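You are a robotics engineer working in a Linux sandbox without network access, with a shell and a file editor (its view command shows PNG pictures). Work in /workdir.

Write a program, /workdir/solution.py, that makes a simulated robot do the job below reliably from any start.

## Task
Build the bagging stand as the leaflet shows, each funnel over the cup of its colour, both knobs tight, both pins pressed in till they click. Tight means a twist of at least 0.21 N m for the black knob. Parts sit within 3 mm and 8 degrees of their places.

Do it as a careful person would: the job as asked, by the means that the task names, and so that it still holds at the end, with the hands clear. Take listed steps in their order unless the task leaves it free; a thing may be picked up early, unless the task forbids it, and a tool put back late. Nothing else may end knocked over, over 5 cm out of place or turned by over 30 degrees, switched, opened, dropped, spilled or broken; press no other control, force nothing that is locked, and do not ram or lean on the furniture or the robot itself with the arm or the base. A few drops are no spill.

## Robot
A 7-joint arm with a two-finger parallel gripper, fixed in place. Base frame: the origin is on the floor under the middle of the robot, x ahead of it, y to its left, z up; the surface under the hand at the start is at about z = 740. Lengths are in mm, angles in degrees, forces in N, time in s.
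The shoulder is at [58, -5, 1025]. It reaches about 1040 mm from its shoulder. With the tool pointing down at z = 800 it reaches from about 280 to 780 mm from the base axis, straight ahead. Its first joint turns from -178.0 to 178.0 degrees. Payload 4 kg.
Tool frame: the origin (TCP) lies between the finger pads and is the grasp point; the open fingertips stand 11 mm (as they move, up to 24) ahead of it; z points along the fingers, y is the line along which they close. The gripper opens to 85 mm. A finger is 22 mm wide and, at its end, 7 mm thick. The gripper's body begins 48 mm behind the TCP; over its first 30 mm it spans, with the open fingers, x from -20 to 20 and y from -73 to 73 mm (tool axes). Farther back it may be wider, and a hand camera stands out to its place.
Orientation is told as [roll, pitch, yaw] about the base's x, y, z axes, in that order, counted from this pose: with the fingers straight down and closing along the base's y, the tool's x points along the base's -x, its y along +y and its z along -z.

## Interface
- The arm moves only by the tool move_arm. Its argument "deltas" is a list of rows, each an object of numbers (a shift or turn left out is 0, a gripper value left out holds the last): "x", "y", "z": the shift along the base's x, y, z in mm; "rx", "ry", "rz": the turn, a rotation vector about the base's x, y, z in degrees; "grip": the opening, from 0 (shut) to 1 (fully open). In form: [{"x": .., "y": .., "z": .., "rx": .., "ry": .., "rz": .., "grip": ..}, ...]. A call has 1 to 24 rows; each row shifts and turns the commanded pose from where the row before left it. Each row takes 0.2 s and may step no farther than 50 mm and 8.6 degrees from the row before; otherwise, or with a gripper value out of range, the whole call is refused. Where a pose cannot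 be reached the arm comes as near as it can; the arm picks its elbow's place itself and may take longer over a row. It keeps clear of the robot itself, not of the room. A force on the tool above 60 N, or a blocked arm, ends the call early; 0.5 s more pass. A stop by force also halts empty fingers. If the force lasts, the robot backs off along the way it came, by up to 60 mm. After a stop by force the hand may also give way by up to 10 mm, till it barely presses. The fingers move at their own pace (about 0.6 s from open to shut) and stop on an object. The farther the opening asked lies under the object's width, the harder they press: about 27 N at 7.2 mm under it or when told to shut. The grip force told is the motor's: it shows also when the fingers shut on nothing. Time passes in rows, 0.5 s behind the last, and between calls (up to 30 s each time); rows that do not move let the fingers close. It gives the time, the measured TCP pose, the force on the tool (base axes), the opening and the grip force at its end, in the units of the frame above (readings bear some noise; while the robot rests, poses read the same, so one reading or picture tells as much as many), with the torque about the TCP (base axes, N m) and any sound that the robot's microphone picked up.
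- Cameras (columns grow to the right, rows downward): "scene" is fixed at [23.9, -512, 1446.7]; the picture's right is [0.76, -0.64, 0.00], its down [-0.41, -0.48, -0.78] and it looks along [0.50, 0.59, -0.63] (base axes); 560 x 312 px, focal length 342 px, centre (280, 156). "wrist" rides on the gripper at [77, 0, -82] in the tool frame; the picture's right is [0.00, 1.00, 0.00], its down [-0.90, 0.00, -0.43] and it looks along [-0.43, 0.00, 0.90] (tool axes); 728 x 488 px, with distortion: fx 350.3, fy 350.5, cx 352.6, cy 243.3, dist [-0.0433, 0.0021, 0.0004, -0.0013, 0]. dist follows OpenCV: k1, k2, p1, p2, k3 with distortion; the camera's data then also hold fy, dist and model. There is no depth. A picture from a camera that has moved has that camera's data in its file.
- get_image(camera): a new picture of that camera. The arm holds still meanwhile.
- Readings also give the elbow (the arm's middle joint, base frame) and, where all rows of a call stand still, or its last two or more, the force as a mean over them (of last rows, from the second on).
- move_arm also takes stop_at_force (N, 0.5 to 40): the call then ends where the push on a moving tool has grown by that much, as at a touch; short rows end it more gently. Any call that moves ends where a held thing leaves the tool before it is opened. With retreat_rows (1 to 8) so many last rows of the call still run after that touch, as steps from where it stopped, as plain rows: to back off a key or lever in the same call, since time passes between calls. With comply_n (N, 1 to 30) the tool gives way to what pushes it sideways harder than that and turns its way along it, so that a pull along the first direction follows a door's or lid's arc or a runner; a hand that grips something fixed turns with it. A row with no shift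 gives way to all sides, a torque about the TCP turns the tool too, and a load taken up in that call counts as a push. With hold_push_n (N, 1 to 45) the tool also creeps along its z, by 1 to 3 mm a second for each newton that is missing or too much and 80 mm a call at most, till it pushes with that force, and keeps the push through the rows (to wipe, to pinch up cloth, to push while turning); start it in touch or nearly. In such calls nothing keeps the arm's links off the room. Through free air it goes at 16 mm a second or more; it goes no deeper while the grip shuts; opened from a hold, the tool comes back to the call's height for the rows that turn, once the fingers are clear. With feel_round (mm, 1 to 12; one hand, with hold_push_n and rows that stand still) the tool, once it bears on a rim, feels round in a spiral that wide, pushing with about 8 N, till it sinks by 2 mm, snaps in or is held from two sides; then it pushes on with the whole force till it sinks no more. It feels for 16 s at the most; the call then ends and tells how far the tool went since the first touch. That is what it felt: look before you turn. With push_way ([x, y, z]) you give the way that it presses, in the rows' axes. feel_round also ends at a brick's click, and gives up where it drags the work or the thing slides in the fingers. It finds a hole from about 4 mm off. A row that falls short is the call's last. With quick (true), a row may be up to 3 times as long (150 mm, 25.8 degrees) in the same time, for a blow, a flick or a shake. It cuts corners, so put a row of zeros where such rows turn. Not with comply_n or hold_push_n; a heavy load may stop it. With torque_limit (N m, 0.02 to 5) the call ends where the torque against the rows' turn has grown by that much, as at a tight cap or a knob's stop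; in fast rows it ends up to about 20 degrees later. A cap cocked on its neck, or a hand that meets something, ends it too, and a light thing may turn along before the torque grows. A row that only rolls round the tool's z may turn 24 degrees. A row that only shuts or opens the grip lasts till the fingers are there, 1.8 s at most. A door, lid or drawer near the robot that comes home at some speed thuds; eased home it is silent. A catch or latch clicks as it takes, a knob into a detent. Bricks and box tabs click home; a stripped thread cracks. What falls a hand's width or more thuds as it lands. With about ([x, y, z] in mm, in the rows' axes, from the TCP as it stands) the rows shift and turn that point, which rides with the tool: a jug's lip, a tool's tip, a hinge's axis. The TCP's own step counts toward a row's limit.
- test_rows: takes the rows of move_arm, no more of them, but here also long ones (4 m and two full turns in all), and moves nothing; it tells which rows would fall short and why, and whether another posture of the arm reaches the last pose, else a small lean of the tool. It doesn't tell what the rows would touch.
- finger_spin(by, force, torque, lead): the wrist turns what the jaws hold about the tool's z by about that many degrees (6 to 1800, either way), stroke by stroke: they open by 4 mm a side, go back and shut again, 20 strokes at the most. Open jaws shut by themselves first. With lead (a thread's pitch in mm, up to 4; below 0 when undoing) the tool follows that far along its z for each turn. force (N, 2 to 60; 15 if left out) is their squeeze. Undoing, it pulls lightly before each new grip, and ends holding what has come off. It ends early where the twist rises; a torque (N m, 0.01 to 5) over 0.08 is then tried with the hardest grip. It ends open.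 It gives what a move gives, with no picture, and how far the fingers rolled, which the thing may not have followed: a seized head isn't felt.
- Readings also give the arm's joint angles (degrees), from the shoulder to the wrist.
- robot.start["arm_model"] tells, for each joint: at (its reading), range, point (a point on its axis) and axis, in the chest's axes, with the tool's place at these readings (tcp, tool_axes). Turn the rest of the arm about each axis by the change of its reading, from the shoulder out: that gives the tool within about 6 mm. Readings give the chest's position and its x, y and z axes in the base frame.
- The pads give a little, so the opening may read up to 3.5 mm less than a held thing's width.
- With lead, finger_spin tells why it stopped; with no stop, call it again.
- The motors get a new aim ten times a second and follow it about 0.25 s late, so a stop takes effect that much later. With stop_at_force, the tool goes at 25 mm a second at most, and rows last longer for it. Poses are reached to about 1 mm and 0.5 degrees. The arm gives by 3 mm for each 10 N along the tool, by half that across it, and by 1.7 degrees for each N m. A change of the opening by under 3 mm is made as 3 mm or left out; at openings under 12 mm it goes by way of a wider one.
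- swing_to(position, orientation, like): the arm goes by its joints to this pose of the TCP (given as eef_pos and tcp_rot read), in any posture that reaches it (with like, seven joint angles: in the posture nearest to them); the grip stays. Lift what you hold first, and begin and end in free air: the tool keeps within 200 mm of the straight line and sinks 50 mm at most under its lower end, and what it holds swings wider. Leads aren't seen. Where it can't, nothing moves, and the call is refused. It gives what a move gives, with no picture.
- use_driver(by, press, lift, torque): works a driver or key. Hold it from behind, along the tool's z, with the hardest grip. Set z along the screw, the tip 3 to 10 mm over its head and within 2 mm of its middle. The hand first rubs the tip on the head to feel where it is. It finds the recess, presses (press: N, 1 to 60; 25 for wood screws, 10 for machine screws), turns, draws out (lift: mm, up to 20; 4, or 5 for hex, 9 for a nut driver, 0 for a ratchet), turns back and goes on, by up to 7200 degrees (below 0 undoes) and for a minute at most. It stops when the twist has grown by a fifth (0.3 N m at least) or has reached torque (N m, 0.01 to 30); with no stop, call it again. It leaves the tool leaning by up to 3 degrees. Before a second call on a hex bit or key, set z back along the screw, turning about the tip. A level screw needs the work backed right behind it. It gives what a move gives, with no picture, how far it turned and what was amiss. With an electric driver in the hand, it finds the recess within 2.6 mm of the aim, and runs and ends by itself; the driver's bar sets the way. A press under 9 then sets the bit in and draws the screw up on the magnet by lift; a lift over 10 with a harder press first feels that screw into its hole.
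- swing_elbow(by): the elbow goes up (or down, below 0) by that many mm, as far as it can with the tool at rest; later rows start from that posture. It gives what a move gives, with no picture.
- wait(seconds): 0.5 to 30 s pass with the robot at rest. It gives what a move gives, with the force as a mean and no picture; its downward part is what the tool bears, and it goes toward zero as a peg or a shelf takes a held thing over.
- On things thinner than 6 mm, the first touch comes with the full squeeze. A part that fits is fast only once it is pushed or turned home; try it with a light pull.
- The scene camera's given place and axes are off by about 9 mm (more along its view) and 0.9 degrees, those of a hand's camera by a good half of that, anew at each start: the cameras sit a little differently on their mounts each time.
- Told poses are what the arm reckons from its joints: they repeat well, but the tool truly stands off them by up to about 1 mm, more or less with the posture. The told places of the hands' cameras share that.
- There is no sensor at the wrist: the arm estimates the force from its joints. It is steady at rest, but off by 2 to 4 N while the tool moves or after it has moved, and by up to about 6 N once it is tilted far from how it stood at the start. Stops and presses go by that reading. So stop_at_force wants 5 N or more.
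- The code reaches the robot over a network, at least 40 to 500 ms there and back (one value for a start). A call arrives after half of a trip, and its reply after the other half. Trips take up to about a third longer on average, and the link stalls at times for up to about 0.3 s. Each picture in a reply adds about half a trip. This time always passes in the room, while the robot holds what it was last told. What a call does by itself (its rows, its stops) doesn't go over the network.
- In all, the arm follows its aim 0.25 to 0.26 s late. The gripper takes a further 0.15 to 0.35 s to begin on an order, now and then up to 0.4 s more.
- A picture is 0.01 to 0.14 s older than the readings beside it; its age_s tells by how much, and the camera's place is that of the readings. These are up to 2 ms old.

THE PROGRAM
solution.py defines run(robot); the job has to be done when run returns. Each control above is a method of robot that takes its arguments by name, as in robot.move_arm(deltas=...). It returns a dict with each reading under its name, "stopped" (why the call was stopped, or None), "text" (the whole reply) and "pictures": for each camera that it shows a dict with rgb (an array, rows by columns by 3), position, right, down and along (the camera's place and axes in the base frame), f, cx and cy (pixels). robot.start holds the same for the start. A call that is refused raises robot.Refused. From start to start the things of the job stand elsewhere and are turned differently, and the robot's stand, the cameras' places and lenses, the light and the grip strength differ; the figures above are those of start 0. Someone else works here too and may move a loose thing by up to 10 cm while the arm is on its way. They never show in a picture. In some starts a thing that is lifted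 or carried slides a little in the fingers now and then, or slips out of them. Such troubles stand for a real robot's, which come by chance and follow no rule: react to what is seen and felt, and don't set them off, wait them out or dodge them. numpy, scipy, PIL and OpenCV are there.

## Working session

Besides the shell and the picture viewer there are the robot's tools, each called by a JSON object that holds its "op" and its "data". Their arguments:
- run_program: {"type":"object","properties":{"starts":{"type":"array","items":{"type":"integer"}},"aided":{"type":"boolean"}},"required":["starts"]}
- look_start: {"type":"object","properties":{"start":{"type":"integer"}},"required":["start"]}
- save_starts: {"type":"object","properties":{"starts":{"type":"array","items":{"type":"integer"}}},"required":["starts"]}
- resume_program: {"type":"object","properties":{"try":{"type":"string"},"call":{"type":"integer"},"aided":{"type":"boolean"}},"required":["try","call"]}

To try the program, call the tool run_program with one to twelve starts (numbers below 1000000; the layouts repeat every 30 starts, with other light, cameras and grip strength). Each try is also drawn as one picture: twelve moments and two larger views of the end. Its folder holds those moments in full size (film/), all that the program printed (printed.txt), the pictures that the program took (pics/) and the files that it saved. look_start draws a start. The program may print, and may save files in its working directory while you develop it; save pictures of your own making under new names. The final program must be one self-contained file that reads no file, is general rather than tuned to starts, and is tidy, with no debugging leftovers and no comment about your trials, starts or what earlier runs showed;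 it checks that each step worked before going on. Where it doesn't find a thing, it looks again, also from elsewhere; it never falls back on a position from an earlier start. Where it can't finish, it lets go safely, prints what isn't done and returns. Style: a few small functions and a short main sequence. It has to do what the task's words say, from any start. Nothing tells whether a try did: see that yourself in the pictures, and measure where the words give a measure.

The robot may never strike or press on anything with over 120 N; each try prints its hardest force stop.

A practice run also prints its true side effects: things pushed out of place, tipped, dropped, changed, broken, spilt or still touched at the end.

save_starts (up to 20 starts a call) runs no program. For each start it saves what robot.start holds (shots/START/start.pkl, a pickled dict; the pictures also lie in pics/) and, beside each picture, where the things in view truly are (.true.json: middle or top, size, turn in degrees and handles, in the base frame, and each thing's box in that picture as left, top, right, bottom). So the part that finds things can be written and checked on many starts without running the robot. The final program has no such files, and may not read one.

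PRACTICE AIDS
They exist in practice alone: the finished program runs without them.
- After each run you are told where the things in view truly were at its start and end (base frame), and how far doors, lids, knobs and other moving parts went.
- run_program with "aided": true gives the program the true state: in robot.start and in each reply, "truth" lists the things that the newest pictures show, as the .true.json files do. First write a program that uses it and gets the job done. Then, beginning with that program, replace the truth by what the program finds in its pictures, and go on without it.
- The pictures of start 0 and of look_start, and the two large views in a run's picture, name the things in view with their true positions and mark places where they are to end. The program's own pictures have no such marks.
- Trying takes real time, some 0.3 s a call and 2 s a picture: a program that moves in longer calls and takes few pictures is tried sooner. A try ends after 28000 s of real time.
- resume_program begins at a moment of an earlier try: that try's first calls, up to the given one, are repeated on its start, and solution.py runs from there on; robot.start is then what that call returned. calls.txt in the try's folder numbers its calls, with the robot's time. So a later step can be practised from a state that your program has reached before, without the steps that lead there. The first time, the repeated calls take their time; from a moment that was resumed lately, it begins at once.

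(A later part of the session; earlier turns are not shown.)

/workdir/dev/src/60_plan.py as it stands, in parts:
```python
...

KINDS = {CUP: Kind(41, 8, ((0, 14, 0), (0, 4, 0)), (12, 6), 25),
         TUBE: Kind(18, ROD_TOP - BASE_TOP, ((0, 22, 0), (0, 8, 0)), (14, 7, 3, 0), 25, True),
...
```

```bash
cd /workdir && cat dev/src/70_bench.py dev/src/80_work.py dev/src/90_main.py
```

```text
# ---------------------------------------------------------------- the bench as it is known

COLOURS = ("blue", "yellow", "red")
KIT = ([Thing(f"{colour} {name}", shape, None, colour) for name, shape in (("funnel", FUNNEL), ("cup", CUP))
        for colour in COLOURS] + [Thing("keeper", KEEPER, None, "yellow")]
       + [Thing(f"{which} {name}", shape, None, colour) for which in ("left", "right")
          for name, shape, colour in (("tube", TUBE, "green"), ("knob", KNOB, "black"), ("washer", WASHER, "white"))])
STORED = [standing("bridge", BRIDGE, 0, -100, 21), standing("pad", PAD, 260, -110, 17),
          standing("far pin", PIN, 288, 130, 11), standing("near pin", PIN, 332, 130, 11)]
FOUND = 0.35


@dataclass
class Bench:
    board: np.ndarray
    leaflet: np.ndarray = None
    parts: dict = field(default_factory=dict)
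    last_seen: dict = field(default_factory=dict)

    def lose(self, part):
        self.parts.pop(part.name, None)
        self.last_seen[part.name] = part.place * (1, 1, 0) + (TABLE_Z + 20) * Z

    def obstacles(self, without=None):
        fixed = [thing.moved(self.board) for thing in (TABLE, *LANDMARKS, *CLEATS)]
        return (fixed + [BEHIND_LEAFLET.moved(self.leaflet), *[thing.moved(self.board) for thing in NEXT_BENCH]]
                + [part for part in self.parts.values() if without is None or part.name != without.name])

    def known(self, without=None):
        return [thing for thing in self.obstacles(without) if thing.name != "neighbour"]


UNKNOWN = [box("table", (-2000, -2000, 0), (2000, 2000, TABLE_Z + 150))]


def view_from(arm, frame, eye, target, top=Y, obstacles=UNKNOWN):
    """A picture from an eye to a target, all given in a frame."""
    travel(arm, arm.looking(apply(frame, eye), apply(frame, target), frame[:3, :3] @ top), obstacles, 85)
    return arm.look()


def overview(arm):
    """Looks down from high up, at one bearing after another, till the board shows."""
    arm.go(within_reach(pose([*arm.tool[:2, 3], TABLE_Z + 380], arm.tool[:3, :3])))
    views, ahead = [], np.degrees(np.arctan2(arm.tool[1, 3], arm.tool[0, 3]))
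    for bearing in (np.clip(ahead, -15, 60), 45, 0, -45, 90):
        views.append(view_from(arm, pose(TABLE_Z * Z, turn(bearing * Z)), (500, 0, 560), (500, 0, 0), X))
        board, match = find_board(views)
        log("board", match)  # dbg
        if match > 0.5:
            return board, views
    raise Trouble("the work board was not found")


def survey(arm, board, shift=0):
    """Pictures all over the board and the table round it."""
    near = [((x + shift, -70, 385), (x + shift, -130, 0)) for x in (-340, -170, 0, 170, 340)]
    far = [((x - shift, 90, 390), (x - shift, 110, 0)) for x in (350, 230, 70, -120, -240, -360)]
    return [view_from(arm, board, *stand) for stand in near + far]


def place_board(arm, bench, views):
    """Calibrates the camera on the board and finds the leaflet."""
    slanted = [view_from(arm, bench.board, (110 * side, 10, 330), (20 * side, 20, 20), side * X + 0.2 * Y)
               for side in (-1, 1)]
    bench.board, arm.correction = calibrate(views + slanted, LANDMARKS, bench.board, arm.correction)
    bench.leaflet, score = find_leaflet(views[-6:], bench.board)
    log("calibrated", bench.board[:3, 3], turn_of(bench.board[:3, :3]), arm.correction[:3, 3], "leaflet", score)  # dbg


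def space_for(bench, views, low=(-550, -230), high=(450, 460)):
    return Space(views, bench.board, (*low, 0), (*high, 100), [BEHIND_LEAFLET.moved(bench.leaflet), BASE.moved(bench.board)])


def explore(arm):
    """Finds the board, the leaflet and the parts. Gives the bench and the leaflet's order of colours."""
    board, views = overview(arm)
    bench = Bench(board)
    views += survey(arm, board)
    place_board(arm, bench, views)
    bench.parts = {part.name: part.moved(bench.board) for part in STORED}
    space = space_for(bench, views[-11:])
    for part in KIT:
        found = find_part(space, part, bench.known())
        if found and found.score > FOUND:
            bench.parts[part.name] = found
        log(part.name, *([found.score, apply(inv(bench.board), found.place), angle_between(found.pose[:3, 2], Z)] if found else []))  # dbg
    return bench, read_colour_order(views, bench.leaflet)


def views_round(arm, bench, spot, height, spread):
    """Three pictures of a spot from different sides, as far as the arm gets there."""
    bearing, views = np.degrees(np.arctan2(spot[1], spot[0])), []
    for x, y in ((-0.3, 1), (0.4, 0), (-0.3, -1)):
        for rise in (0, 60, 120):
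            try:
                views.append(view_from(arm, pose(spot, turn(bearing * Z)), (x * spread, y * spread, height + rise),
                                       (0, 0, 0), X, bench.obstacles()))
                break
            except Trouble:
                continue
    return views


def search_near(arm, bench, part, spot, reach):
    """Looks for a part within that reach of a spot."""
    views = views_round(arm, bench, spot, 200 + reach, 60 + 0.3 * reach)
    middle = apply(inv(bench.board), spot)[:2]
    return find_part(space_for(bench, views, middle - reach - 45, middle + reach + 45), part, bench.known(part))


def search(arm, bench, part):
    """Finds a part whose place is not known: round where it was last seen first, then all over."""
    spot = bench.last_seen.get(part.name)
    bench.parts.pop(part.name, None)
    for shift in (None, 0, 45) if spot is not None else (45, 0):
        if shift is None:
            found = search_near(arm, bench, part, spot, 130)
        else:
            found = find_part(space_for(bench, survey(arm, bench.board, shift)), part, bench.known())
        log("search", part.name, shift, *([found.score, apply(inv(bench.board), found.place)] if found else []))  # dbg
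        if found and found.score > FOUND:
            bench.parts[part.name] = found
            return found
    raise Trouble(f"the {part.name} was not found")


# ---------------------------------------------------------------- taking a part

def tilt_of(part):
    tilt = angle_between(part.pose[:3, 2], Z)
    return min(tilt, 180 - tilt) if KINDS[part.shape].reversible else tilt


def righted(part):
    """The part turned about its middle till it stands upright."""
    axis = part.pose[:3, 2] * np.sign(part.pose[2, 2])
    return replace(part, pose=pose(part.place, turn_onto(axis, Z) @ part.pose[:3, :3]))


def settled(part, bench):
    """A part that is about upright, set exactly so on what bears it."""
    level = righted(part)
    lift = 6 - gap_under(level.moved(pose(6 * Z)), bench.known(part))
    flat = tilt_of(part) < (7 if part.shape in (WASHER, KEEPER, TUBE) else 3.5) and abs(lift) < 3.5
    return level.moved(pose(lift * Z)) if flat and part.shape not in (PIN, BRIDGE, PAD) else part


def refit_along(thing, axes, views, others, spread, reaches):
    """Refits a thing with the given freedom along and about these axes."""
    frame = pose(thing.place, axes)
    found, score = fit(views, [thing.moved(inv(frame))], frame, spread, reaches, others)
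    return replace(thing.moved(found @ inv(frame)), score=score)


def locate(arm, bench, template):
    """The part's pose; one that is not known, or not plainly upright, is looked at first."""
    part = bench.parts.get(template.name) or search(arm, bench, template)
    if part.colour and (tilt_of(part) > 8 or part.score < 0.55) and not part.checked:
        found = search_near(arm, bench, part, part.place, 15)
        log("inspected", *([found.score, apply(inv(bench.board), found.place), tilt_of(found)] if found else []))  # dbg
        part = found if found and found.score > FOUND else search(arm, bench, part)
    bench.parts[part.name] = replace(settled(part, bench), checked=True)
    return bench.parts[part.name]


def confirm(arm, bench, part):
    """Checks from just above the part that it is still there. Gives its pose as seen from here."""
    view = arm.look()
    slack = 0.3 if tilt_of(part) < 0.1 and part.shape is not PIN else 2
    seen = refit_along(part, np.eye(3), [view], bench.known(part), (3, 3, 0.15, slack, slack, 3), (7, 5, 3, 2, 2))
    log("confirm", part.name, seen.score, seen.place - part.place, difference(seen.pose, part.pose)[1], true_error(arm, seen))  # dbg
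    if seen.score < FOUND:
        bench.lose(part)
        raise Trouble(f"the {part.name} is not where it was")
    return seen


def carried_along(tool, before, after):
    """A tool pose that follows a part's change of pose, but for any spin of a round part."""
    change = after.pose[:3, :3] @ before.pose[:3, :3].T
    if isinstance(before.shape, Lathe):
        change = turn_onto(before.pose[:3, 2], after.pose[:3, 2])
    return pose(after.place, change) @ pose(-before.place) @ tool


def check_hold(arm, bench):
    """Raises if the part that should be between the pads is not."""
    if not -4.5 < arm.width - KINDS[arm.held.shape].width < 2.5:
        part = arm.held.moved(arm.tool)
        bench.lose(part)
        raise Trouble(f"the {part.name} is not in the fingers")


def pick(arm, bench, part, plan):
    travel(arm, within_reach(drawn_back(45)(plan.pick)), bench.obstacles(), plan.opening)
    seen = confirm(arm, bench, part)
    bench.parts[part.name], grasp = seen, carried_along(plan.pick, part, seen)
    arm.go(drawn_back(40)(grasp))
    if not arm.follow([drawn_back(d)(grasp) for d in (*range(35, 4, -5), 3, 1.5, 0)], stop_at_force=10) and difference(arm.tool, grasp)[0] > 3:
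        arm.go(drawn_back(45)(arm.tool))
        bench.lose(seen)
        raise Trouble(f"the fingers met something over the {part.name}")
    arm.grip(0)
    arm.held = bench.parts.pop(part.name).moved(inv(arm.tool))
    arm.held = arm.held.moved(pose(-arm.held.place * Y))
    check_hold(arm, bench)
    arm.follow([raised(height)(arm.aim) for height in (2, 6, 14, 25)])
    check_hold(arm, bench)


# ---------------------------------------------------------------- setting it in

def see_held(arm, bench, view):
    """Measures how the part sits in the fingers; it may have slid or swivelled between the pads."""
    def from_guess(slide, swivel):
        guess = arm.held.moved(pose(arm.held.place + slide, turn(swivel * Y)) @ pose(-arm.held.place))
        return refit_along(guess.moved(view.tool), view.tool[:3, :3], [view], [], (2, 1, 0.7, 0.1, 3, 0.3), (8, 6, 4, 3, 2, 2))

    seen = from_guess(0, 0)
    if seen.score < 0.5:
        tries = [from_guess(np.array([x, 0, z]), swivel) for x in (-4, 0, 4) for z in (0, 6) for swivel in (-15, 0, 15)]
        seen = max([seen, *tries], key=lambda thing: thing.score)
    log("held", seen.score, seen.moved(inv(view.tool)).place - arm.held.place, turn_of(seen.moved(inv(view.tool)).pose[:3, :3] @ arm.held.pose[:3, :3].T), true_error(arm, seen))  # dbg
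    if seen.score > 0.25:
        arm.held = seen.moved(inv(view.tool))


def see_board(arm, bench, view):
    """The board's pose as this picture has it."""
    others = [*bench.parts.values(), *([arm.held.moved(view.tool)] if arm.held else [])]
    board, score = fit([view], LANDMARKS, bench.board, (3, 3, 0.3, 0.002, 0.002, 0.3), (7, 5, 3, 2, 2), others)
    log("board", score, (inv(bench.board) @ board)[:3, 3], turn_of((inv(bench.board) @ board)[:3, :3]))  # dbg
    return board


def tool_for(arm, goal):
    """The nearest tool pose that has the held part at the goal."""
    part = arm.held.moved(arm.tool)
    if isinstance(part.shape, Lathe):
        there = pose(goal[:3, 3], righted(part).pose[:3, :3])
    else:
        there = min((goal @ way for way in symmetries(part.shape)), key=lambda end: difference(end, part.pose)[1])
    return there @ inv(arm.held.pose)


def line_up(arm, bench, seat, height):
    """Holds the part that high over its seat, by what one picture shows of both. Gives the tool's pose at the seat."""
    for _ in range(3):
        check_hold(arm, bench)
        view = arm.look()
        see_held(arm, bench, view)
        home = tool_for(arm, see_board(arm, bench, view) @ seat)
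        shift, angle = difference(raised(height)(home), arm.tool)
        arm.go(pose(arm.aim[:3, 3] - arm.tool[:3, 3]) @ raised(height)(home))
        if shift < 2.5 and angle < 2.5:
            break
    return pose(arm.aim[:3, 3] - arm.tool[:3, 3]) @ home


def lower(arm, home, heights, force=8):
    """Goes straight down through the heights over a pose till something resists. Gives the height reached."""
    now = arm.tool[2, 3] - home[2, 3]
    arm.follow([raised(height)(home) for height in heights if height < now], stop_at_force=force)
    return arm.tool[2, 3] - home[2, 3]


def feel_in(arm, push):
    arm.follow([arm.tool] * 5, hold_push_n=push, feel_round=3, push_way=[0, 0, -1])
    log(arm.text[:400])  # dbg


def slide_on(arm, home, entry):
    """Lowers a loose-fitting part onto its seat. Tells whether it got there."""
    heights = [*np.arange(entry + 3, entry - 4, -1), *np.arange(entry - 4, 3, -4), 3, 2, 1, 0, -1, -2]
    heights = sorted(set(heights), reverse=True)
    height = lower(arm, home, heights)
    log("lowered to", height)  # dbg
    if height > 2.5:
        feel_in(arm, 10)
        height = arm.tool[2, 3] - home[2, 3]
        log("felt to", height)  # dbg
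    return height < 2.5


def screw_on(arm, home, entry):
    height = lower(arm, home, np.arange(entry + 6, 0, -1), 6)
    log("knob touches at", height)  # dbg
    return False


def press_in(arm, home, entry):
    return False


def let_go(arm, bench, rise):
    """Opens a little and leaves straight up."""
    part = arm.held.moved(arm.tool)
    arm.grip(KINDS[part.shape].width + RELEASE)
    bench.parts[part.name], arm.held = part, None
    arm.follow([within_reach(raised(height)(arm.aim)) for height in (4, 12, *np.linspace(24, rise, 1 + int(rise / 30)))])


def set_down(arm, bench, plan):
    """Leaves the part on a free spot, to take it anew."""
    travel(arm, raised(15)(plan.place), bench.obstacles())
    check_hold(arm, bench)
    see_held(arm, bench, arm.look())
    home = plan.goal @ inv(arm.held.pose) if tilt_of(replace(arm.held, pose=plan.goal)) > 1 else tool_for(arm, plan.goal)
    arm.go(raised(8)(home))
    height = lower(arm, home, np.arange(6, -4, -1), 6)
    log("set down at", height)  # dbg
    let_go(arm, bench, 45)


def is_seated(arm, bench, name, seat):
    """Looks whether the part sits where it should."""
    view = arm.look()
    goal = see_board(arm, bench, view) @ seat
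    part = replace(bench.parts[name], pose=goal)
    seen = refit_along(part, np.eye(3), [view], bench.known(part), (2, 2, 1, 3, 3, 3), (6, 4, 3, 2, 2))
    log("seated?", name, seen.score, seen.place - part.place, tilt_of(seen), true_error(arm, part))  # dbg
    bench.parts[name] = replace(part, pose=bench.board @ seat)
    return seen.score > 0.3 and norm(seen.place - part.place) < 3 and tilt_of(seen) < 7


def set_in(arm, bench, plan, seat):
    """Takes the held part to its seat and makes it fast."""
    name, shape = arm.held.name, arm.held.shape
    entry, fasten = KINDS[shape].entry, {KNOB: screw_on, PIN: press_in}.get(shape, slide_on)
    travel(arm, raised(entry + 10)(plan.place), bench.obstacles())
    for _ in range(3):
        home = line_up(arm, bench, seat, entry + 10)
        if fasten(arm, home, entry):
            let_go(arm, bench, max(entry + 10, 45))
            return is_seated(arm, bench, name, seat)
        arm.go(raised(entry + 10 - arm.tool[2, 3] + home[2, 3])(arm.tool))
    raise Trouble(f"the {name} did not go in")


def install(arm, bench, template, seat):
    """One step of the leaflet. A part that is awkward to take is first stood up elsewhere; mishaps are tried again."""
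    for _ in range(6):
        try:
            part = locate(arm, bench, template)
            plan, direct = plan_part(part, bench.board @ seat, bench)
            log("plan", part.name, direct, plan.cost, plan.opening, "leans", angle_between(plan.pick[:3, 2], -Z), angle_between(plan.place[:3, 2], -Z))  # dbg
            pick(arm, bench, part, plan)
            if not direct:
                set_down(arm, bench, plan)
            elif set_in(arm, bench, plan, seat):
                return
            else:
                bench.lose(bench.parts[part.name])
        except Trouble as trouble:
            print(f"{trouble}; trying again")
            log("TROUBLE", trouble)  # dbg
            free_hand(arm, bench)
    raise Trouble(f"the {template.name} could not be fitted")


def free_hand(arm, bench):
    """Puts down whatever the hand still holds, and draws back."""
    if arm.held and abs(arm.width - KINDS[arm.held.shape].width) < 4.5:
        raise Trouble("still holding")
    if arm.held:
        bench.lose(arm.held.moved(arm.tool))
        arm.grip(arm.width + 12)
        arm.held = None
    arm.go(within_reach(raised(40)(arm.tool)))


# ---------------------------------------------------------------- the job

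def leaflet_steps(colours):
    """The parts in the leaflet's order, each with its seat in the board's frame."""
    sides, bridge_top = list(zip(("left", "right"), ROD_X)), BASE_TOP + 78
    bottoms = ([(f"{colour} cup", x, ROW_Y, BASE_TOP - 8) for colour, x in zip(colours, SEAT_X)]
               + [(f"{side} tube", x, ROW_Y, BASE_TOP) for side, x in sides]
               + [("bridge", 0, ROW_Y, BASE_TOP + 70)]
               + [(f"{side} washer", x, ROW_Y, bridge_top) for side, x in sides]
               + [(f"{side} knob", x, ROW_Y, bridge_top + 8) for side, x in sides]
               + [(f"{colour} funnel", x, ROW_Y, bridge_top - 20) for colour, x in zip(colours, SEAT_X)]
               + [(f"{which} pin", PIN_X, y, BASE_TOP - 13) for which, y in zip(("far", "near"), PIN_Y)]
               + [("pad", PIN_X + 60, np.mean(PIN_Y), BASE_TOP), ("keeper", PIN_X, np.mean(PIN_Y), BASE_TOP + 11)])
    parts = {part.name: part for part in KIT + STORED}
    return [(parts[name], pose((x, y, z + parts[name].shape.half[2]), turn(90 * (name == "keeper") * Z)))
            for name, x, y, z in bottoms]


# dbg-begin
def true_error(arm, part):
    words = [w for w in part.name.split() if w not in ("left", "right", "far", "near")]
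    same = [t for t in getattr(arm, "truth", None) or [] if all(w in t["name"] for w in words)]
    if not same: return ""
    t = min(same, key=lambda t: norm(t["centre"] - part.place))
    return f"| truth {(t['centre'] - part.place).round(1)} tilt {t['tilt']}"


def save_state(arm, bench, colours, done):
    pickle.dump(dict(board=bench.board, leaflet=bench.leaflet, mount=arm.mount, correction=arm.correction, colours=colours, done=done,
                     parts={k: (p.pose, p.score, p.checked) for k, p in bench.parts.items()}), open(f"state{done}.pkl", "wb"))
    log(f"=== state{done} at call {arm.calls} time", arm.reply["time_s"], "real", round(time.time() - T0))


def load_state(robot, path):
    d = pickle.load(open(path, "rb"))
    if "wrist" not in robot.start.get("pictures", {}): robot.start["pictures"] = robot.get_image(camera="wrist")["pictures"]
    arm = Arm(robot); arm.mount, arm.correction = d["mount"], d["correction"]
    parts = {p.name: p for p in KIT + STORED}
    return arm, Bench(d["board"], d["leaflet"], {k: replace(parts[k], pose=p, score=s, checked=c) for k, (p, s, c) in d["parts"].items()}), d["colours"], d["done"]


T0 = time.time()
OPTIONS = eval(open("/workdir/options.txt").read())


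def run(robot):
    try:
        if OPTIONS.get("resume"):
            arm, bench, colours, done = load_state(robot, "/workdir/runs/" + OPTIONS["resume"]); arm.calls = OPTIONS.get("call", 0)
        else:
            arm = Arm(robot); (bench, colours), done = explore(arm), 0
        for i, (part, seat) in list(enumerate(leaflet_steps(colours)))[done:OPTIONS.get("stop")]:
            save_state(arm, bench, colours, i)
            if i not in OPTIONS.get("skip", ()): install(arm, bench, part, seat)
        save_state(arm, bench, colours, i + 1)
        if OPTIONS.get("then"): exec(open(OPTIONS["then"]).read(), globals(), locals())
    except Exception: print(traceback.format_exc()[-600:])
    open("log.txt", "w").write("\n".join(LOG) + "\n")
# dbg-end
```

```bash
cd /workdir && cat dev/src/30_fit.py dev/src/40_find.py dev/lib.py
```

```text
# ---------------------------------------------------------------- fitting shapes to pictures

class View:
    """A picture of the hand camera, with the pose of the hand that took it."""

    def __init__(self, picture, mount, correction, width):
        self.rgb = picture["rgb"]
        self.smooth = cv2.GaussianBlur(self.rgb.astype(np.float32), (0, 0), 0.6)
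        self.told = camera_pose(picture)
        self.tool = self.told @ inv(mount)
        self.camera = self.told @ correction
        self.focal = np.array([picture["f"], picture.get("fy", picture["f"])])
        self.centre = np.array([picture["cx"], picture["cy"]])
        self.lens = picture.get("dist", np.zeros(5))
        self.hand = [part.moved(self.tool) for part in hand(round(width)) if part.place[2] > -65]

    @property
    def eye(self):
        return self.camera[:3, 3]

    def project(self, points):
        """The pixels of points of the base frame; those out of the lens's field go far off."""
        seen = (points - self.eye) @ self.camera[:3, :3]
        depth = np.maximum(seen[..., 2], 1)
        x, y = np.clip(seen[..., 0] / depth, -1.7, 1.7), np.clip(seen[..., 1] / depth, -1.7, 1.7)
        k1, k2, p1, p2 = self.lens[:4]
        r2 = x * x + y * y
        gain = 1 + k1 * r2 + k2 * r2 * r2 + 2 * (p1 * y + p2 * x)
        return np.stack([x * gain + p2 * r2, y * gain + p1 * r2], -1) * self.focal + self.centre

    def frames(self, pixels, margin=3):
        return ((pixels > margin) & (pixels < np.array(self.rgb.shape[1::-1]) - 1 - margin)).all(-1)


def camera_pose(picture):
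    axes = np.c_[picture["right"], picture["down"], picture["along"]]
    return pose(picture["position"], Rotation.from_matrix(axes).as_matrix())


def sample(image, pixels):
    return cv2.remap(image, pixels.astype(np.float32), None, cv2.INTER_LINEAR)


def visible_edges(view, things, others):
    """The edge points of the things that nothing hides, with their tangents."""
    found = []
    for thing in things:
        edges = thing.shape.edges(thing.local(view.eye))
        found.append(np.c_[apply(thing.pose, edges[:, :3]), edges[:, 3:] @ thing.pose[:3, :3].T])
    edges = np.vstack(found)
    edges = edges[view.frames(view.project(edges[:, :3]))]
    if len(edges):
        sights = unit(edges[:, :3] - view.eye)
        for thing in [*things, *others, *view.hand]:
            way, size = thing.place - view.eye, norm(thing.shape.half)
            if len(edges) and (sights @ way).max() ** 2 > way @ way - size ** 2:
                shown = ~thing.hides(edges[:, :3], view.eye)
                edges, sights = edges[shown], sights[shown]
    return edges


def match_edges(view, edges, reach):
    """For each edge point: the way across the edge, the pixels to the picture's edge, and its clarity."""
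    pixels = view.project(edges[:, :3])
    along = unit(view.project(edges[:, :3] + 0.05 * edges[:, 3:]) - pixels)
    across = along[:, ::-1] * [-1, 1]
    steps = np.arange(-reach - 1, reach + 1.1, 0.5)
    lines = pixels[:, None] + steps[:, None] * across[:, None]
    colours = sum(sample(view.smooth, lines + side * along[:, None]) for side in (-1, 0, 1)) / 3
    slope = norm(colours[:, 2:] - colours[:, :-2], axis=2)
    before, peak, after = slope[:, :-2], slope[:, 1:-1], slope[:, 2:]
    contrast = peak / (colours[:, 2:-2].mean(2) + 40)
    merit = ((peak >= before) & (peak > after)) * np.sqrt(contrast) * np.exp(-(steps[2:-2] / reach) ** 2)
    best = np.arange(len(edges)), merit.argmax(1)
    offset = steps[2:-2][best[1]] + 0.25 * (before - after)[best] / np.minimum((before + after - 2 * peak)[best], -1e-6)
    clarity = np.clip((contrast[best] - 0.02) / 0.05, 0, 1) * (merit[best] > 0)
    return across, np.clip(offset, -reach - 1, reach + 1), clarity


def twist_rows(points, gradients, frame):
    """How much small shifts and turns of a frame move its points along the gradients."""
    points, gradients = (points - frame[:3, 3]) @ frame[:3, :3], gradients @ frame[:3, :3]
    return np.c_[gradients, np.radians(np.cross(points, gradients))]


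def edge_equations(view, edges, reach, frame):
    """Rows for a move of the frame (six) and of the camera (six), the offsets to meet, and their weights."""
    across, offset, clarity = match_edges(view, edges, reach)
    seen = (edges[:, :3] - view.eye) @ view.camera[:3, :3]
    sideways = across * view.focal / seen[:, 2:]
    gradients = np.c_[sideways, -(sideways * seen[:, :2]).sum(1) / seen[:, 2]] @ view.camera[:3, :3].T
    return np.c_[twist_rows(edges[:, :3], gradients, frame), -twist_rows(edges[:, :3], gradients, view.camera),
                 offset, clarity]


def robust_step(rows, offsets, clarity, reach, spread, strayed):
    """Least squares that heeds no outliers, with a pull back to where the fit began."""
    pull, step = 0.5 / np.square(spread), np.zeros(len(spread))
    for _ in range(4):
        weighted = rows.T * clarity / (1 + ((offsets - rows @ step) / (0.3 * reach)) ** 2)
        step = np.linalg.solve(weighted @ rows + np.diag(pull), weighted @ offsets - pull * strayed)
    return step


def fit(views, things, frame, spread, reaches, others=()):
    """Moves the frame that carries the things till their edges meet the pictures'. Gives it and a score (0 to 1)."""
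    strayed, score = np.zeros(6), 0.0
    for reach in reaches:
        placed = [thing.moved(frame) for thing in things]
        seen = [(view, visible_edges(view, placed, others)) for view in views]
        rows = [edge_equations(view, edges, reach, frame) for view, edges in seen if len(edges)]
        if sum(map(len, rows)) < 8:
            return frame, 0.0
        rows = np.vstack(rows)
        step = robust_step(rows[:, :6], rows[:, 12], rows[:, 13], reach, spread, strayed)
        frame, strayed = frame @ nudge(step), strayed + step
        score = np.mean(rows[:, 13] * np.exp(-0.5 * (rows[:, 12] - rows[:, :6] @ step) ** 2 / 0.7 ** 2))
    return frame, score


def refit(thing, views, others, spread=(5, 5, 5, 15, 15, 15), reaches=(5, 4, 3, 2, 2)):
    found, score = fit(views, [replace(thing, pose=np.eye(4))], thing.pose, spread, reaches, others)
    return replace(thing, pose=found, score=score)


def calibrate(views, things, board, correction):
    """Fits the board's pose and the camera's seat on the hand together."""
    spread, strayed = [30, 30, 1.5, 0.001, 0.001, 5] + [5, 5, 5, 0.5, 0.5, 0.5], np.zeros(12)
    for reach in (14, 10, 8, 6, 4, 3, 2, 2):
        placed = [thing.moved(board) for thing in things]
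        seen = [(view, visible_edges(view, placed, [])) for view in views]
        rows = np.vstack([edge_equations(view, edges, reach, board) for view, edges in seen if len(edges)])
        step = robust_step(rows[:, :12], rows[:, 12], rows[:, 13], reach, spread, strayed)
        board, correction, strayed = board @ nudge(step[:6]), correction @ nudge(step[6:]), strayed + step
        for view in views:
            view.camera = view.told @ correction
    return board, correction


# ---------------------------------------------------------------- finding things

def neutral_colours(view):
    """The picture as hue, saturation and brightness, with its grey surfaces made neutral and 1 bright."""
    pixels = view.smooth[::4, ::4].reshape(-1, 3)
    grey = pixels[(pixels.min(1) > 0.68 * pixels.max(1)) & (pixels.min(1) > 80)]
    return cv2.cvtColor(view.smooth / np.median(np.r_[grey, [[160] * 3]], 0).astype(np.float32), cv2.COLOR_RGB2HSV)


def disc(radius, inner=0):
    radii = np.hypot(*np.mgrid[-int(radius):int(radius) + 1, -int(radius):int(radius) + 1])
    return ((radii >= inner) & (radii <= radius)).astype(np.uint8)


def washer_mask(saturation, brightness, scale):
    """A white washer may look like the table; what marks it is a dark spot in a pale ring (scale: pixels per mm)."""
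    shade, face = cv2.GaussianBlur(np.log(brightness + 0.1), (0, 0), scale), disc(8.2 * scale, 6.8 * scale)
    around = cv2.erode(shade, face)
    spots = (around - shade) * (around > -0.75) * (cv2.filter2D(saturation, -1, face / face.sum()) < 0.22)
    middles = (spots == cv2.dilate(spots, disc(16 * scale))) * np.clip((spots - 0.04) / 0.12, 0, 1)
    return cv2.dilate(middles, disc(11 * scale))


@lru_cache(maxsize=24)
def colour_masks(view):
    hue, saturation, brightness = np.moveaxis(neutral_colours(view), 2, 0)

    def tinted(middle, spread, least):
        return (abs(wrap(hue - middle)) < spread) & (saturation > least)

    fingers = np.zeros(hue.shape, np.uint8)
    for part in view.hand:
        cv2.fillConvexPoly(fingers, cv2.convexHull(view.project(part.corners).astype(np.int32)), 1)
    masks = dict(red=tinted(-4, 19, 0.48), yellow=tinted(50, 14, 0.48), blue=tinted(228, 24, 0.28),
                 green=tinted(138, 40, 0.2), wood=tinted(28, 12, 0.17), glare=view.smooth.min(2) > 250,
                 black=np.clip((0.62 - brightness) / 0.2, 0, 1) * (saturation < 0.35),
                 white=washer_mask(saturation, brightness, view.focal[0] / (view.eye[2] - TABLE_Z - BOARD_TOP)))
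    free = 1 - cv2.dilate(fingers, np.ones((11, 11)))
    return {colour: (mask * free).astype(np.float32) for colour, mask in dict(masks, free=1).items()}


def colour_at(view, colour, points):
    """Whether the picture shows the colour at these points of the base frame."""
    pixels = view.project(points).astype(np.float32)
    flat = np.pad(pixels.reshape(-1, 2), ((0, -(pixels.size // 2) % 1024), (0, 0))).reshape(-1, 1024, 2)
    return sample(colour_masks(view)[colour], flat).ravel()[:pixels.size // 2].reshape(pixels.shape[:-1])


def find_board(views):
    """Matches the outline of the board's bare wood with the views. Gives its pose and how well it matches."""
    cell = 5
    x, y = np.meshgrid(np.arange(-300, 1200, cell), np.arange(-800, 1000, cell))
    ground = np.stack([x, y, np.full(x.shape, TABLE_Z + BOARD_TOP)], -1)
    votes = sum(2 * colour_at(view, "wood", ground) - colour_at(view, "free", ground) for view in views)
    around = np.stack([*np.meshgrid(*[np.arange(-450, 451, cell)] * 2), np.full((181, 181), 15)], -1)
    best = (0, None)
    for yaw in range(0, 360, 3):
        points = around @ turn(yaw * Z)
        outside = BOARD.distance(points - 10 * Z)
        wood = (outside < 0) & (BASE.distance(points) > 0)
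        pattern = (2.0 * wood - (outside < 35)).astype(np.float32)
        match = cv2.filter2D(np.clip(votes, -1, 1), -1, pattern, borderType=cv2.BORDER_CONSTANT) / abs(pattern).sum()
        if match.max() > best[0]:
            best = (match.max(), pose(ground.reshape(-1, 3)[match.argmax()] - BOARD_TOP * Z, turn(yaw * Z)))
    return best[1], best[0]


def slide_search(views, thing, frame, ranges, others=()):
    """Slides the frame that carries a thing over x, y and yaw ranges, to where its edges show best."""
    shifts = np.array([(x, y, 0) for x in ranges[0] for y in ranges[1]], float)
    scores = np.zeros((len(ranges[2]), len(shifts)))
    for view in views:
        edges = thing.shape.edges(thing.moved(frame).local(view.eye))
        edges = edges[np.linspace(0, len(edges) - 1, 150).astype(int)]
        dx, dy = [cv2.Sobel(view.smooth, -1, *order, scale=1 / 8) for order in ((1, 0), (0, 1))]
        slant = np.dstack([(dx * dx - dy * dy).sum(2), 2 * (dx * dy).sum(2)]) * colour_masks(view)["free"][..., None]
        slant = cv2.GaussianBlur(slant / (norm(slant, axis=2, keepdims=True) + 20), (0, 0), 2)
        for row, yaw in zip(scores, ranges[2]):
            placed = frame @ pose(rotation=turn(yaw * Z)) @ thing.pose
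            points = apply(placed, edges[:, :3])
            along = unit(view.project(apply(placed, edges[:, :3] + edges[:, 3:])) - view.project(points))
            wanted = np.c_[along[:, 1] ** 2 - along[:, 0] ** 2, -2 * along[:, 0] * along[:, 1]]
            row += (sample(slant, view.project(points + (shifts @ frame[:3, :3].T)[:, None])) * wanted).sum((1, 2))
    yaw, shift = np.unravel_index(scores.argmax(), scores.shape)
    start = frame @ pose(shifts[shift], turn(ranges[2][yaw] * Z))
    return fit(views, [thing], start, (8, 8, 1, 0.1, 0.1, 4), (6, 4, 3, 2, 2), others)


def find_leaflet(views, board):
    ranges = np.arange(-120, 121, 4), np.arange(-50, 51, 3), np.arange(-12, 12.1, 1)
    return slide_search(views, LEAFLET, board @ pose((0, 215, 0)), ranges)


def read_colour_order(views, leaflet):
    """The funnels' colours from left to right in the leaflet's picture from above."""
    def shown(order):
        return sum(colour_at(view, colour, apply(leaflet, spot)).sum()
                   for view in views for colour, spot in zip(order, FUNNELS_ON_LEAFLET))
    return max(itertools.permutations(("blue", "yellow", "red")), key=shown)


@lru_cache(maxsize=None)
def attitudes(shape):
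    """The ways in which a part may be turned as it lies about."""
    if isinstance(shape, Block):
        return [turn(yaw * Z) @ turn(pitch * Y) @ turn(roll * X)
                for yaw in range(0, 180, 12) for pitch in (0, -18, 18) for roll in (0, -25, 25, 90)]
    if shape is WASHER:
        return [np.eye(3)] + [turn(yaw * Z) @ turn(42 * Y) for yaw in range(0, 360, 45)]
    tilts = (0, 18, 36, 54, 72, 90) + (() if shape in (TUBE, PIN) else (110, 135, 180))
    return [turn(yaw * Z) @ turn(tilt * Y) for tilt in tilts
            for yaw in np.linspace(0, 360, 1 + int(23 * np.sin(np.radians(tilt))), endpoint=False)]


def masking(colour):
    """What may show in place of this colour where a thing of it is."""
    return {"red", "yellow", "blue", "green", "glare" if colour == "yellow" else colour} - {colour}


class Space:
    """A grid of points in the board's frame; tells how well each agrees with a colour in the views."""
    CELL = 3

    def __init__(self, views, board, low, high, blockers):
        self.views, self.board, self.blockers = views, board, blockers
        axes = [np.arange(a, b, self.CELL, dtype=np.float32) for a, b in zip(low, high)]
        self.points = apply(board, np.stack(np.meshgrid(*axes, indexing="ij"), -1))
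        self.pixels = [view.project(self.points.reshape(len(axes[0]), -1, 3)).astype(np.float32) for view in views]

    @lru_cache(maxsize=1)
    def agreement(self, colour):
        hits = sum(sample(colour_masks(view)[colour], pixels) for view, pixels in zip(self.views, self.pixels))
        hits = hits.reshape(self.points.shape[:3])
        likely = hits > 1
        points, seen = self.points[likely], 0.3
        for view in self.views if len(points) else ():
            hidden = np.any([thing.hides(points, view.eye) for thing in self.blockers], 0)
            hit = colour_at(view, colour, points)
            others = sum(colour_at(view, other, points) for other in masking(colour))
            hits[likely] -= hit * hidden
            seen = seen + np.maximum(colour_at(view, "free", points) - 0.7 * others, hit) * ~hidden
        hits[likely] /= seen
        return hits * likely

    def spots(self, shape, colour, known):
        """The cells where the middle of such a part may be: in that colour, near a support, and on no other part."""
        core = ndimage.uniform_filter(self.agreement(colour), max(3, int(1.2 * shape.half.min() / self.CELL) | 1))
        cells = np.argwhere(core > 0.4)
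        points = self.points[tuple(cells.T)]
        gaps = np.array([thing.distance(points) for thing in known])
        free = (gaps > 0.5 * shape.half.min()).all(0)
        free &= gaps[[thing.name != "leaflet" for thing in known]].min(0) < shape.half.max() + 6
        for thing in known:
            level = abs(thing.local(points * (1, 1, 0) + thing.place * Z))
            free &= (level > thing.shape.half + 0.7 * shape.half.min()).any(1) | (thing.colour != colour)
        return cells[free][np.argsort(-core[tuple(cells[free].T)])[:5000]]

    def guesses(self, shape, colour, known):
        """For each spot of that colour, the poses that keep most of the shape inside it."""
        cells = self.spots(shape, colour, known)
        skin = shape.rims[np.linspace(0, len(shape.rims) - 1, 70).astype(int), :3]
        skin = np.r_[skin * (1 - 1.5 / shape.half), skin[::3] * (0.8, 0.8, 0.3)]
        padded, turns = np.pad(self.agreement(colour), 16), attitudes(shape)
        strides = np.array(padded.strides) // padded.itemsize
        cover = np.array([padded.ravel()[((cells + 16) @ strides)[:, None]
                                         + np.round(skin @ way.T / self.CELL).astype(int) @ strides].mean(1)
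                          for way in turns])
        while cover.size and cover.max() > 0.3:
            apart = norm((cells - cells[cover.max(0).argmax()])[:, :2], axis=1) * self.CELL
            near = apart < 4 + 0.7 * shape.half.max()
            local, cells_near = cover[:, near], cells[near]
            ranked = sorted({0, *np.argsort(-local.max(1))[:8]})
            yield [pose(self.points[tuple(cells_near[local[k].argmax()])], self.board[:3, :3] @ turns[k]) for k in ranked]
            cover, cells = cover[:, ~near], cells[~near]


def colour_share(thing, views, others):
    """How much of a thing shows in its colour."""
    points, hits, seen = apply(thing.pose, thing.shape.rims[:, :3] * (1 - 1.5 / thing.shape.half)), 0, 10
    for view in views:
        shown = ~np.any([other.hides(points, view.eye) for other in others], 0)
        masked = sum(colour_at(view, other, points) for other in masking(thing.colour))
        hit = colour_at(view, thing.colour, points)
        hits += hit @ shown
        seen += np.maximum(colour_at(view, "free", points) - 0.7 * masked, hit) @ (0.4 + 0.6 * shown)
    return hits / seen


def gap_under(thing, others):
    return min(other.distance(apply(thing.pose, thing.shape.rims[:, :3])).min() for other in others)


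def evidence(thing, views, others):
    """How much of the pictures a fitted thing explains: edges that show count for it, the others against it."""
    likely = 0.8 if thing.pose[2, 2] < -0.5 else 1
    return likely * (thing.score - 0.25) * sum(len(visible_edges(view, [thing], others)) for view in views)


def best_fit(part, guesses, views, others):
    """Fits the part from each guess, then tries the best one end for end, higher and lower."""
    def best_of(starts, reaches):
        tries = [refit(replace(part, pose=start), views, others, reaches=reaches) for start in starts]
        return max(tries, key=lambda thing: evidence(thing, views, others))

    best = best_of(guesses, (5, 4, 3))
    lifts = 0, 5, -5, -np.clip(gap_under(best, others), -12, 12)
    return best_of([pose(lift * Z) @ best.pose @ pose(rotation=turn(flip * X)) for lift in lifts for flip in (0, 180)],
                   (4, 3, 2, 2))


def find_part(space, part, known):
    """The best match for a part among the spots of its colour that no known thing takes up, or None."""
    found = []
    for guesses in itertools.islice(space.guesses(part.shape, part.colour, known), 10):
        spot = guesses[0][:3, 3]
        views = [view for view in space.views if colour_at(view, "free", spot[None])[0] > 0.5]
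        others = [thing for thing in known if thing.distance(spot) < 120]
        best = best_fit(part, guesses, views, others)
        resting = np.exp(-(max(abs(gap_under(best, others)) - 4, 0) / 6) ** 2)
        found.append(replace(best, score=best.score * resting * colour_share(best, views, others)))
        if found[-1].score > 0.62:
            break
    return max(found, key=lambda thing: thing.score, default=None)


import glob as _g
for _f in sorted(_g.glob('/workdir/dev/src/*.py')): exec(compile(open(_f).read(),_f,'exec'))
np.set_printoptions(precision=2,suppress=True,linewidth=200)
DATA=['009_start%d'%s for s in (61,62,63,64,66,68,70,74,76,77,78,84)]
def load(run):
    d=pickle.load(open(f'/workdir/runs/{run}/data.pkl','rb')); V=[]
    for s in d['shots']:
        if s['cam']!='wrist': continue
        p=dict(s['pic']); p['rgb']=cv2.imdecode(p['rgb'],1)
        v=View(p,d['mount'],np.eye(4),s['width']); v.tag=s['tag']; v.truth=s['truth']; v.width=s['width']; V.append(v)
    return d,V
def overlay(v,things,others=(),sc=2,around=None,size=110,col=(255,0,255)):
    im=cv2.resize(v.rgb[...,::-1],None,fx=sc,fy=sc,interpolation=cv2.INTER_CUBIC)
    if things:
      for u in (v.project(visible_edges(v,things,others)[:,:3])+.5)*sc-.5:
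        cv2.circle(im,tuple(np.round(u*16).astype(int)),14,col,-1,cv2.LINE_AA,4)
    if around is not None:
        c=(v.project(np.array(around))*sc); return cv2.getRectSubPix(im,(int(size*sc),int(size*sc)),tuple(map(float,c)))
    return im
def grid(ims,cols,f='/tmp/a.png'):
    h=max(i.shape[0] for i in ims); w=max(i.shape[1] for i in ims)
    ims=[np.pad(i,((0,h-i.shape[0]),(0,w-i.shape[1]),(0,0))) for i in ims]
    while len(ims)%cols: ims.append(np.zeros_like(ims[0]))
    cv2.imwrite(f,np.vstack([np.hstack(ims[i:i+cols]) for i in range(0,len(ims),cols)]))
def truth_of(V):
    out=[]
    for v in V:
        for t in v.truth or []:
            if not any(t['name']==o['name'] and norm(np.subtract(t['centre'],o['centre']))<4 for o in out): out.append(t)
    return out
def ortho(v,B,z,x0,x1,y0,y1,sc):
    Xg,Yg=np.meshgrid(np.arange(x0,x1,1/sc),np.arange(y1,y0,-1/sc))
    return cv2.remap(v.rgb,v.project(apply(B,np.stack([Xg,Yg,Xg*0+z],-1))).astype(np.float32),None,cv2.INTER_CUBIC)[...,::-1].copy()
def calibrated(run,tags=('survey','cal','over')):
    d,V=load(run)
    B,C=calibrate([v for v in V if v.tag in tags],[BOARD,BASE,*RACKS,standing('bridge',BRIDGE,0,-100,21)],d['B'],np.eye(4))
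    for v in V: v.camera=v.told@C
    return d,V,B,C
def quick(i):
    d,V=load(DATA[i]); B,C=pickle.load(open('/workdir/dev/cal.pkl','rb'))[i]
    for v in V: v.camera=v.told@C
    return d,V,B,C
```

```bash
cd /workdir && cat shots/0/pics/*scene*.true.json | head -c 5000; ls shots/0 shots/0/pics runs/011_start0 | head -30
```

```text
{"time_s": 0.0, "things": [{"name": "funnel bridge", "centre": [360.0, 130.0, 765.0], "size": [276.0, 48.0, 8.0], "yaw": -90.0, "tilt": 0, "foot_top_z": [761.0, 769.0], "box": [193, 159, 261, 219]}, {"name": "blue catch cup", "centre": [490.0, 335.0, 777.0], "size": [41.0, 41.0, 52.0], "yaw": -90.0, "tilt": 0, "foot_top_z": [751.0, 803.0], "box": [216, 125, 230, 143]}, {"name": "blue stand funnel", "centre": [563.0, 393.0, 780.0], "size": [56.0, 56.0, 60.0], "yaw": -172.0, "tilt": 5, "foot_top_z": [747.0, 812.0], "box": [223, 108, 239, 128]}, {"name": "yellow catch cup", "centre": [664.0, 466.0, 766.0], "size": [41.0, 41.0, 52.0], "yaw": 96.0, "tilt": 0, "foot_top_z": [740.0, 792.0], "box": [237, 97, 249, 113]}, {"name": "yellow stand funnel", "centre": [342.0, 490.0, 779.0], "size": [56.0, 56.0, 60.0], "yaw": -107.0, "tilt": 0, "foot_top_z": [749.0, 809.0], "box": [154, 119, 170, 140]}, {"name": "red catch cup", "centre": [333.0, 374.0, 775.0], "size": [41.0, 41.0, 52.0], "yaw": -36.0, "tilt": 0, "foot_top_z": [749.0, 801.0], "box": [167, 138, 184, 158]}, {"name": "red stand funnel", "centre": [524.0, 514.0, 770.0], "size": [56.0, 56.0, 60.0], "yaw": 106.0, "tilt": 0, "foot_top_z": [740.0, 800.0], "box": [196, 101, 212, 120]}, {"name": "spacer tube", "centre": [629.0, -36.0, 775.0], "size": [18.0, 18.0, 70.0], "yaw": -55.0, "tilt": 0, "foot_top_z": [740.0, 810.0], "box": [329, 160, 337, 182]}, {"name": "thick washer", "centre": [530.0,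 -60.0, 753.0], "size": [22.0, 22.0, 8.0], "yaw": -90.0, "tilt": 0, "foot_top_z": [749.0, 757.0], "box": [310, 193, 318, 201]}, {"name": "spacer tube", "centre": [633.0, 92.0, 775.0], "size": [18.0, 18.0, 70.0], "yaw": -81.0, "tilt": 0, "foot_top_z": [740.0, 810.0], "box": [300, 140, 307, 161]}, {"name": "thick washer", "centre": [681.0, -155.0, 744.0], "size": [22.0, 22.0, 8.0], "yaw": 74.0, "tilt": 0, "foot_top_z": [740.0, 748.0], "box": [370, 188, 379, 196]}, {"name": "bag pad", "centre": [350.0, -130.0, 762.0], "size": [150.0, 56.0, 11.0], "yaw": -90.0, "tilt": 0, "foot_top_z": [757.0, 768.0], "box": [253, 220, 311, 274]}, {"name": "brass keeper bar", "centre": [424.0, -165.0, 755.0], "size": [18.0, 54.0, 12.0], "yaw": -27.0, "tilt": 0, "foot_top_z": [749.0, 761.0], "box": [307, 229, 320, 251]}, {"name": "black knob", "centre": [772.0, -169.0, 749.0], "size": [30.0, 30.0, 18.0], "yaw": 175.0, "tilt": 0, "foot_top_z": [740.0, 758.0]}, {"name": "black knob", "centre": [289.0, -170.0, 750.0], "size": [30.0, 30.0, 18.0], "yaw": -117.0, "tilt": 10, "foot_top_z": [738.0, 763.0], "box": [265, 266, 279, 281]}, {"name": "bag pin", "centre": [590.0, -158.0, 777.0], "size": [6.0, 6.0, 52.0], "yaw": -90.0, "tilt": 0, "foot_top_z": [751.0, 803.0]}]}runs/011_start0:
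calls.txt
film
film.png
log.txt
pics
printed.txt
solution.py
state0.pkl

shots/0:
pics
start.pkl

shots/0/pics:
000_scene.json
000_scene.png
000_scene.true.json
000_wrist.json
000_wrist.png
000_wrist.true.json
```

```bash
cd /workdir && sed -i 's/CUP: Kind(41, 8,/CUP: Kind(41, 11,/' dev/src/60_plan.py && sed -i 's/x, ROW_Y, BASE_TOP - 8)/x, ROW_Y, BASE_TOP - 11)/' dev/src/80_work.py && echo "dict(stop=8)" > options.txt && python dev/build.py && cat dev/build.py
```

```text
import sys,glob,re
src=''.join(open(f).read() for f in sorted(glob.glob('/workdir/dev/src/*.py')))
if 'final' in sys.argv:
    src=re.sub(r'# dbg-begin.*?# dbg-end\n','',src,flags=re.S)
    src=''.join(l for l in src.splitlines(True) if not l.rstrip().endswith('# dbg'))
for a in sys.argv[1:]:
    if a.endswith('.py'): src+='\n\n'+open(a).read()
open('/workdir/solution.py','w').write(src.rstrip('\n')+'\n')
```

{"op": "run_program", "data": {"starts": [0], "aided": true}}

```text
start 0: the program ran to its end; ended at 571 s after 355 calls; force stops 0; side effects: bs tube1 is still touched; picture: runs/012_start0/film.png
truly, at the start (base frame, mm): funnel bridge middle [360.0, 130.0, 765.0], turned -90.0 degrees; blue catch cup middle [490.0, 335.0, 777.0], turned -90.0 degrees; blue stand funnel middle [563.0, 393.0, 780.0], turned -172.0 degrees; yellow catch cup middle [664.0, 466.0, 766.0], turned 96.0 degrees; yellow stand funnel middle [342.0, 490.0, 779.0], turned -107.0 degrees; red catch cup middle [333.0, 374.0, 775.0], turned -36.0 degrees; red stand funnel middle [524.0, 514.0, 770.0], turned 106.0 degrees; spacer tube middle [629.0, -36.0, 775.0], turned -55.0 degrees; thick washer middle [530.0, -60.0, 753.0], turned -90.0 degrees; spacer tube middle [633.0, 92.0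, 775.0], turned -81.0 degrees; thick washer middle [681.0, -155.0, 744.0], turned 74.0 degrees; bag pad middle [350.0, -130.0, 762.0], turned -90.0 degrees; brass keeper bar middle [424.0, -165.0, 755.0], turned -27.0 degrees; black knob middle [772.0, -169.0, 749.0], turned 175.0 degrees; black knob middle [289.0, -170.0, 750.0], turned -117.0 degrees; bag pin middle [590.0, -158.0, 777.0], turned -90.0 degrees
truly, at the end (base frame, mm): funnel bridge middle [360.0, 130.0, 765.0], turned -90.0 degrees; blue catch cup middle [556.0, 201.0, 779.0], turned -60.0 degrees; blue stand funnel middle [563.0, 393.0, 780.0], turned -172.0 degrees; yellow catch cup middle [556.0, 129.0, 779.0], turned 75.0 degrees; yellow stand funnel middle [342.0, 490.0, 779.0], turned -107.0 degrees; red catch cup middle [557.0, 57.0, 779.0], turned -31.0 degrees; red stand funnel middle [524.0, 514.0, 770.0], turned 106.0 degrees; spacer tube middle [629.0, -36.0, 775.0], turned -55.0 degrees; thick washer middle [530.0, -60.0, 753.0], turned -90.0 degrees; spacer tube middle [556.0, 254.0, 909.0], turned -133.0 degrees; thick washer middle [681.0, -155.0, 744.0], turned 74.0 degrees; bag pad middle [350.0, -130.0, 762.0], turned -90.0 degrees; brass keeper bar middle [424.0, -165.0, 755.0], turned -27.0 degrees; black knob middle [772.0, -169.0, 749.0], turned 175.0 degrees; black knob middle [289.0, -170.0, 750.0], turned -117.0 degrees; bag pin middle [590.0, -158.0, 777.0], turned -90.0 degrees
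the left tube did not go in; trying again
in
    raise Trouble(f"the {name} did not go in")
<run_path>.Trouble: the left tube did not go in

During handling of the above exception, another exception occurred:

Traceback (most recent call last):
  File "solution.py", line 1410, in run
    if i not in OPTIONS.get("skip", ()): install(arm, bench, part, seat)
                                         ~~~~~~~^^^^^^^^^^^^^^^^^^^^^^^^
  File "solution.py", line 1342, in install
    free_hand(arm, bench)
    ~~~~~~~~~^^^^^^^^^^^^
  File "solution.py", line 1349, in free_hand
    raise Trouble("still holding")
<run_path>.Trouble: still holding
```

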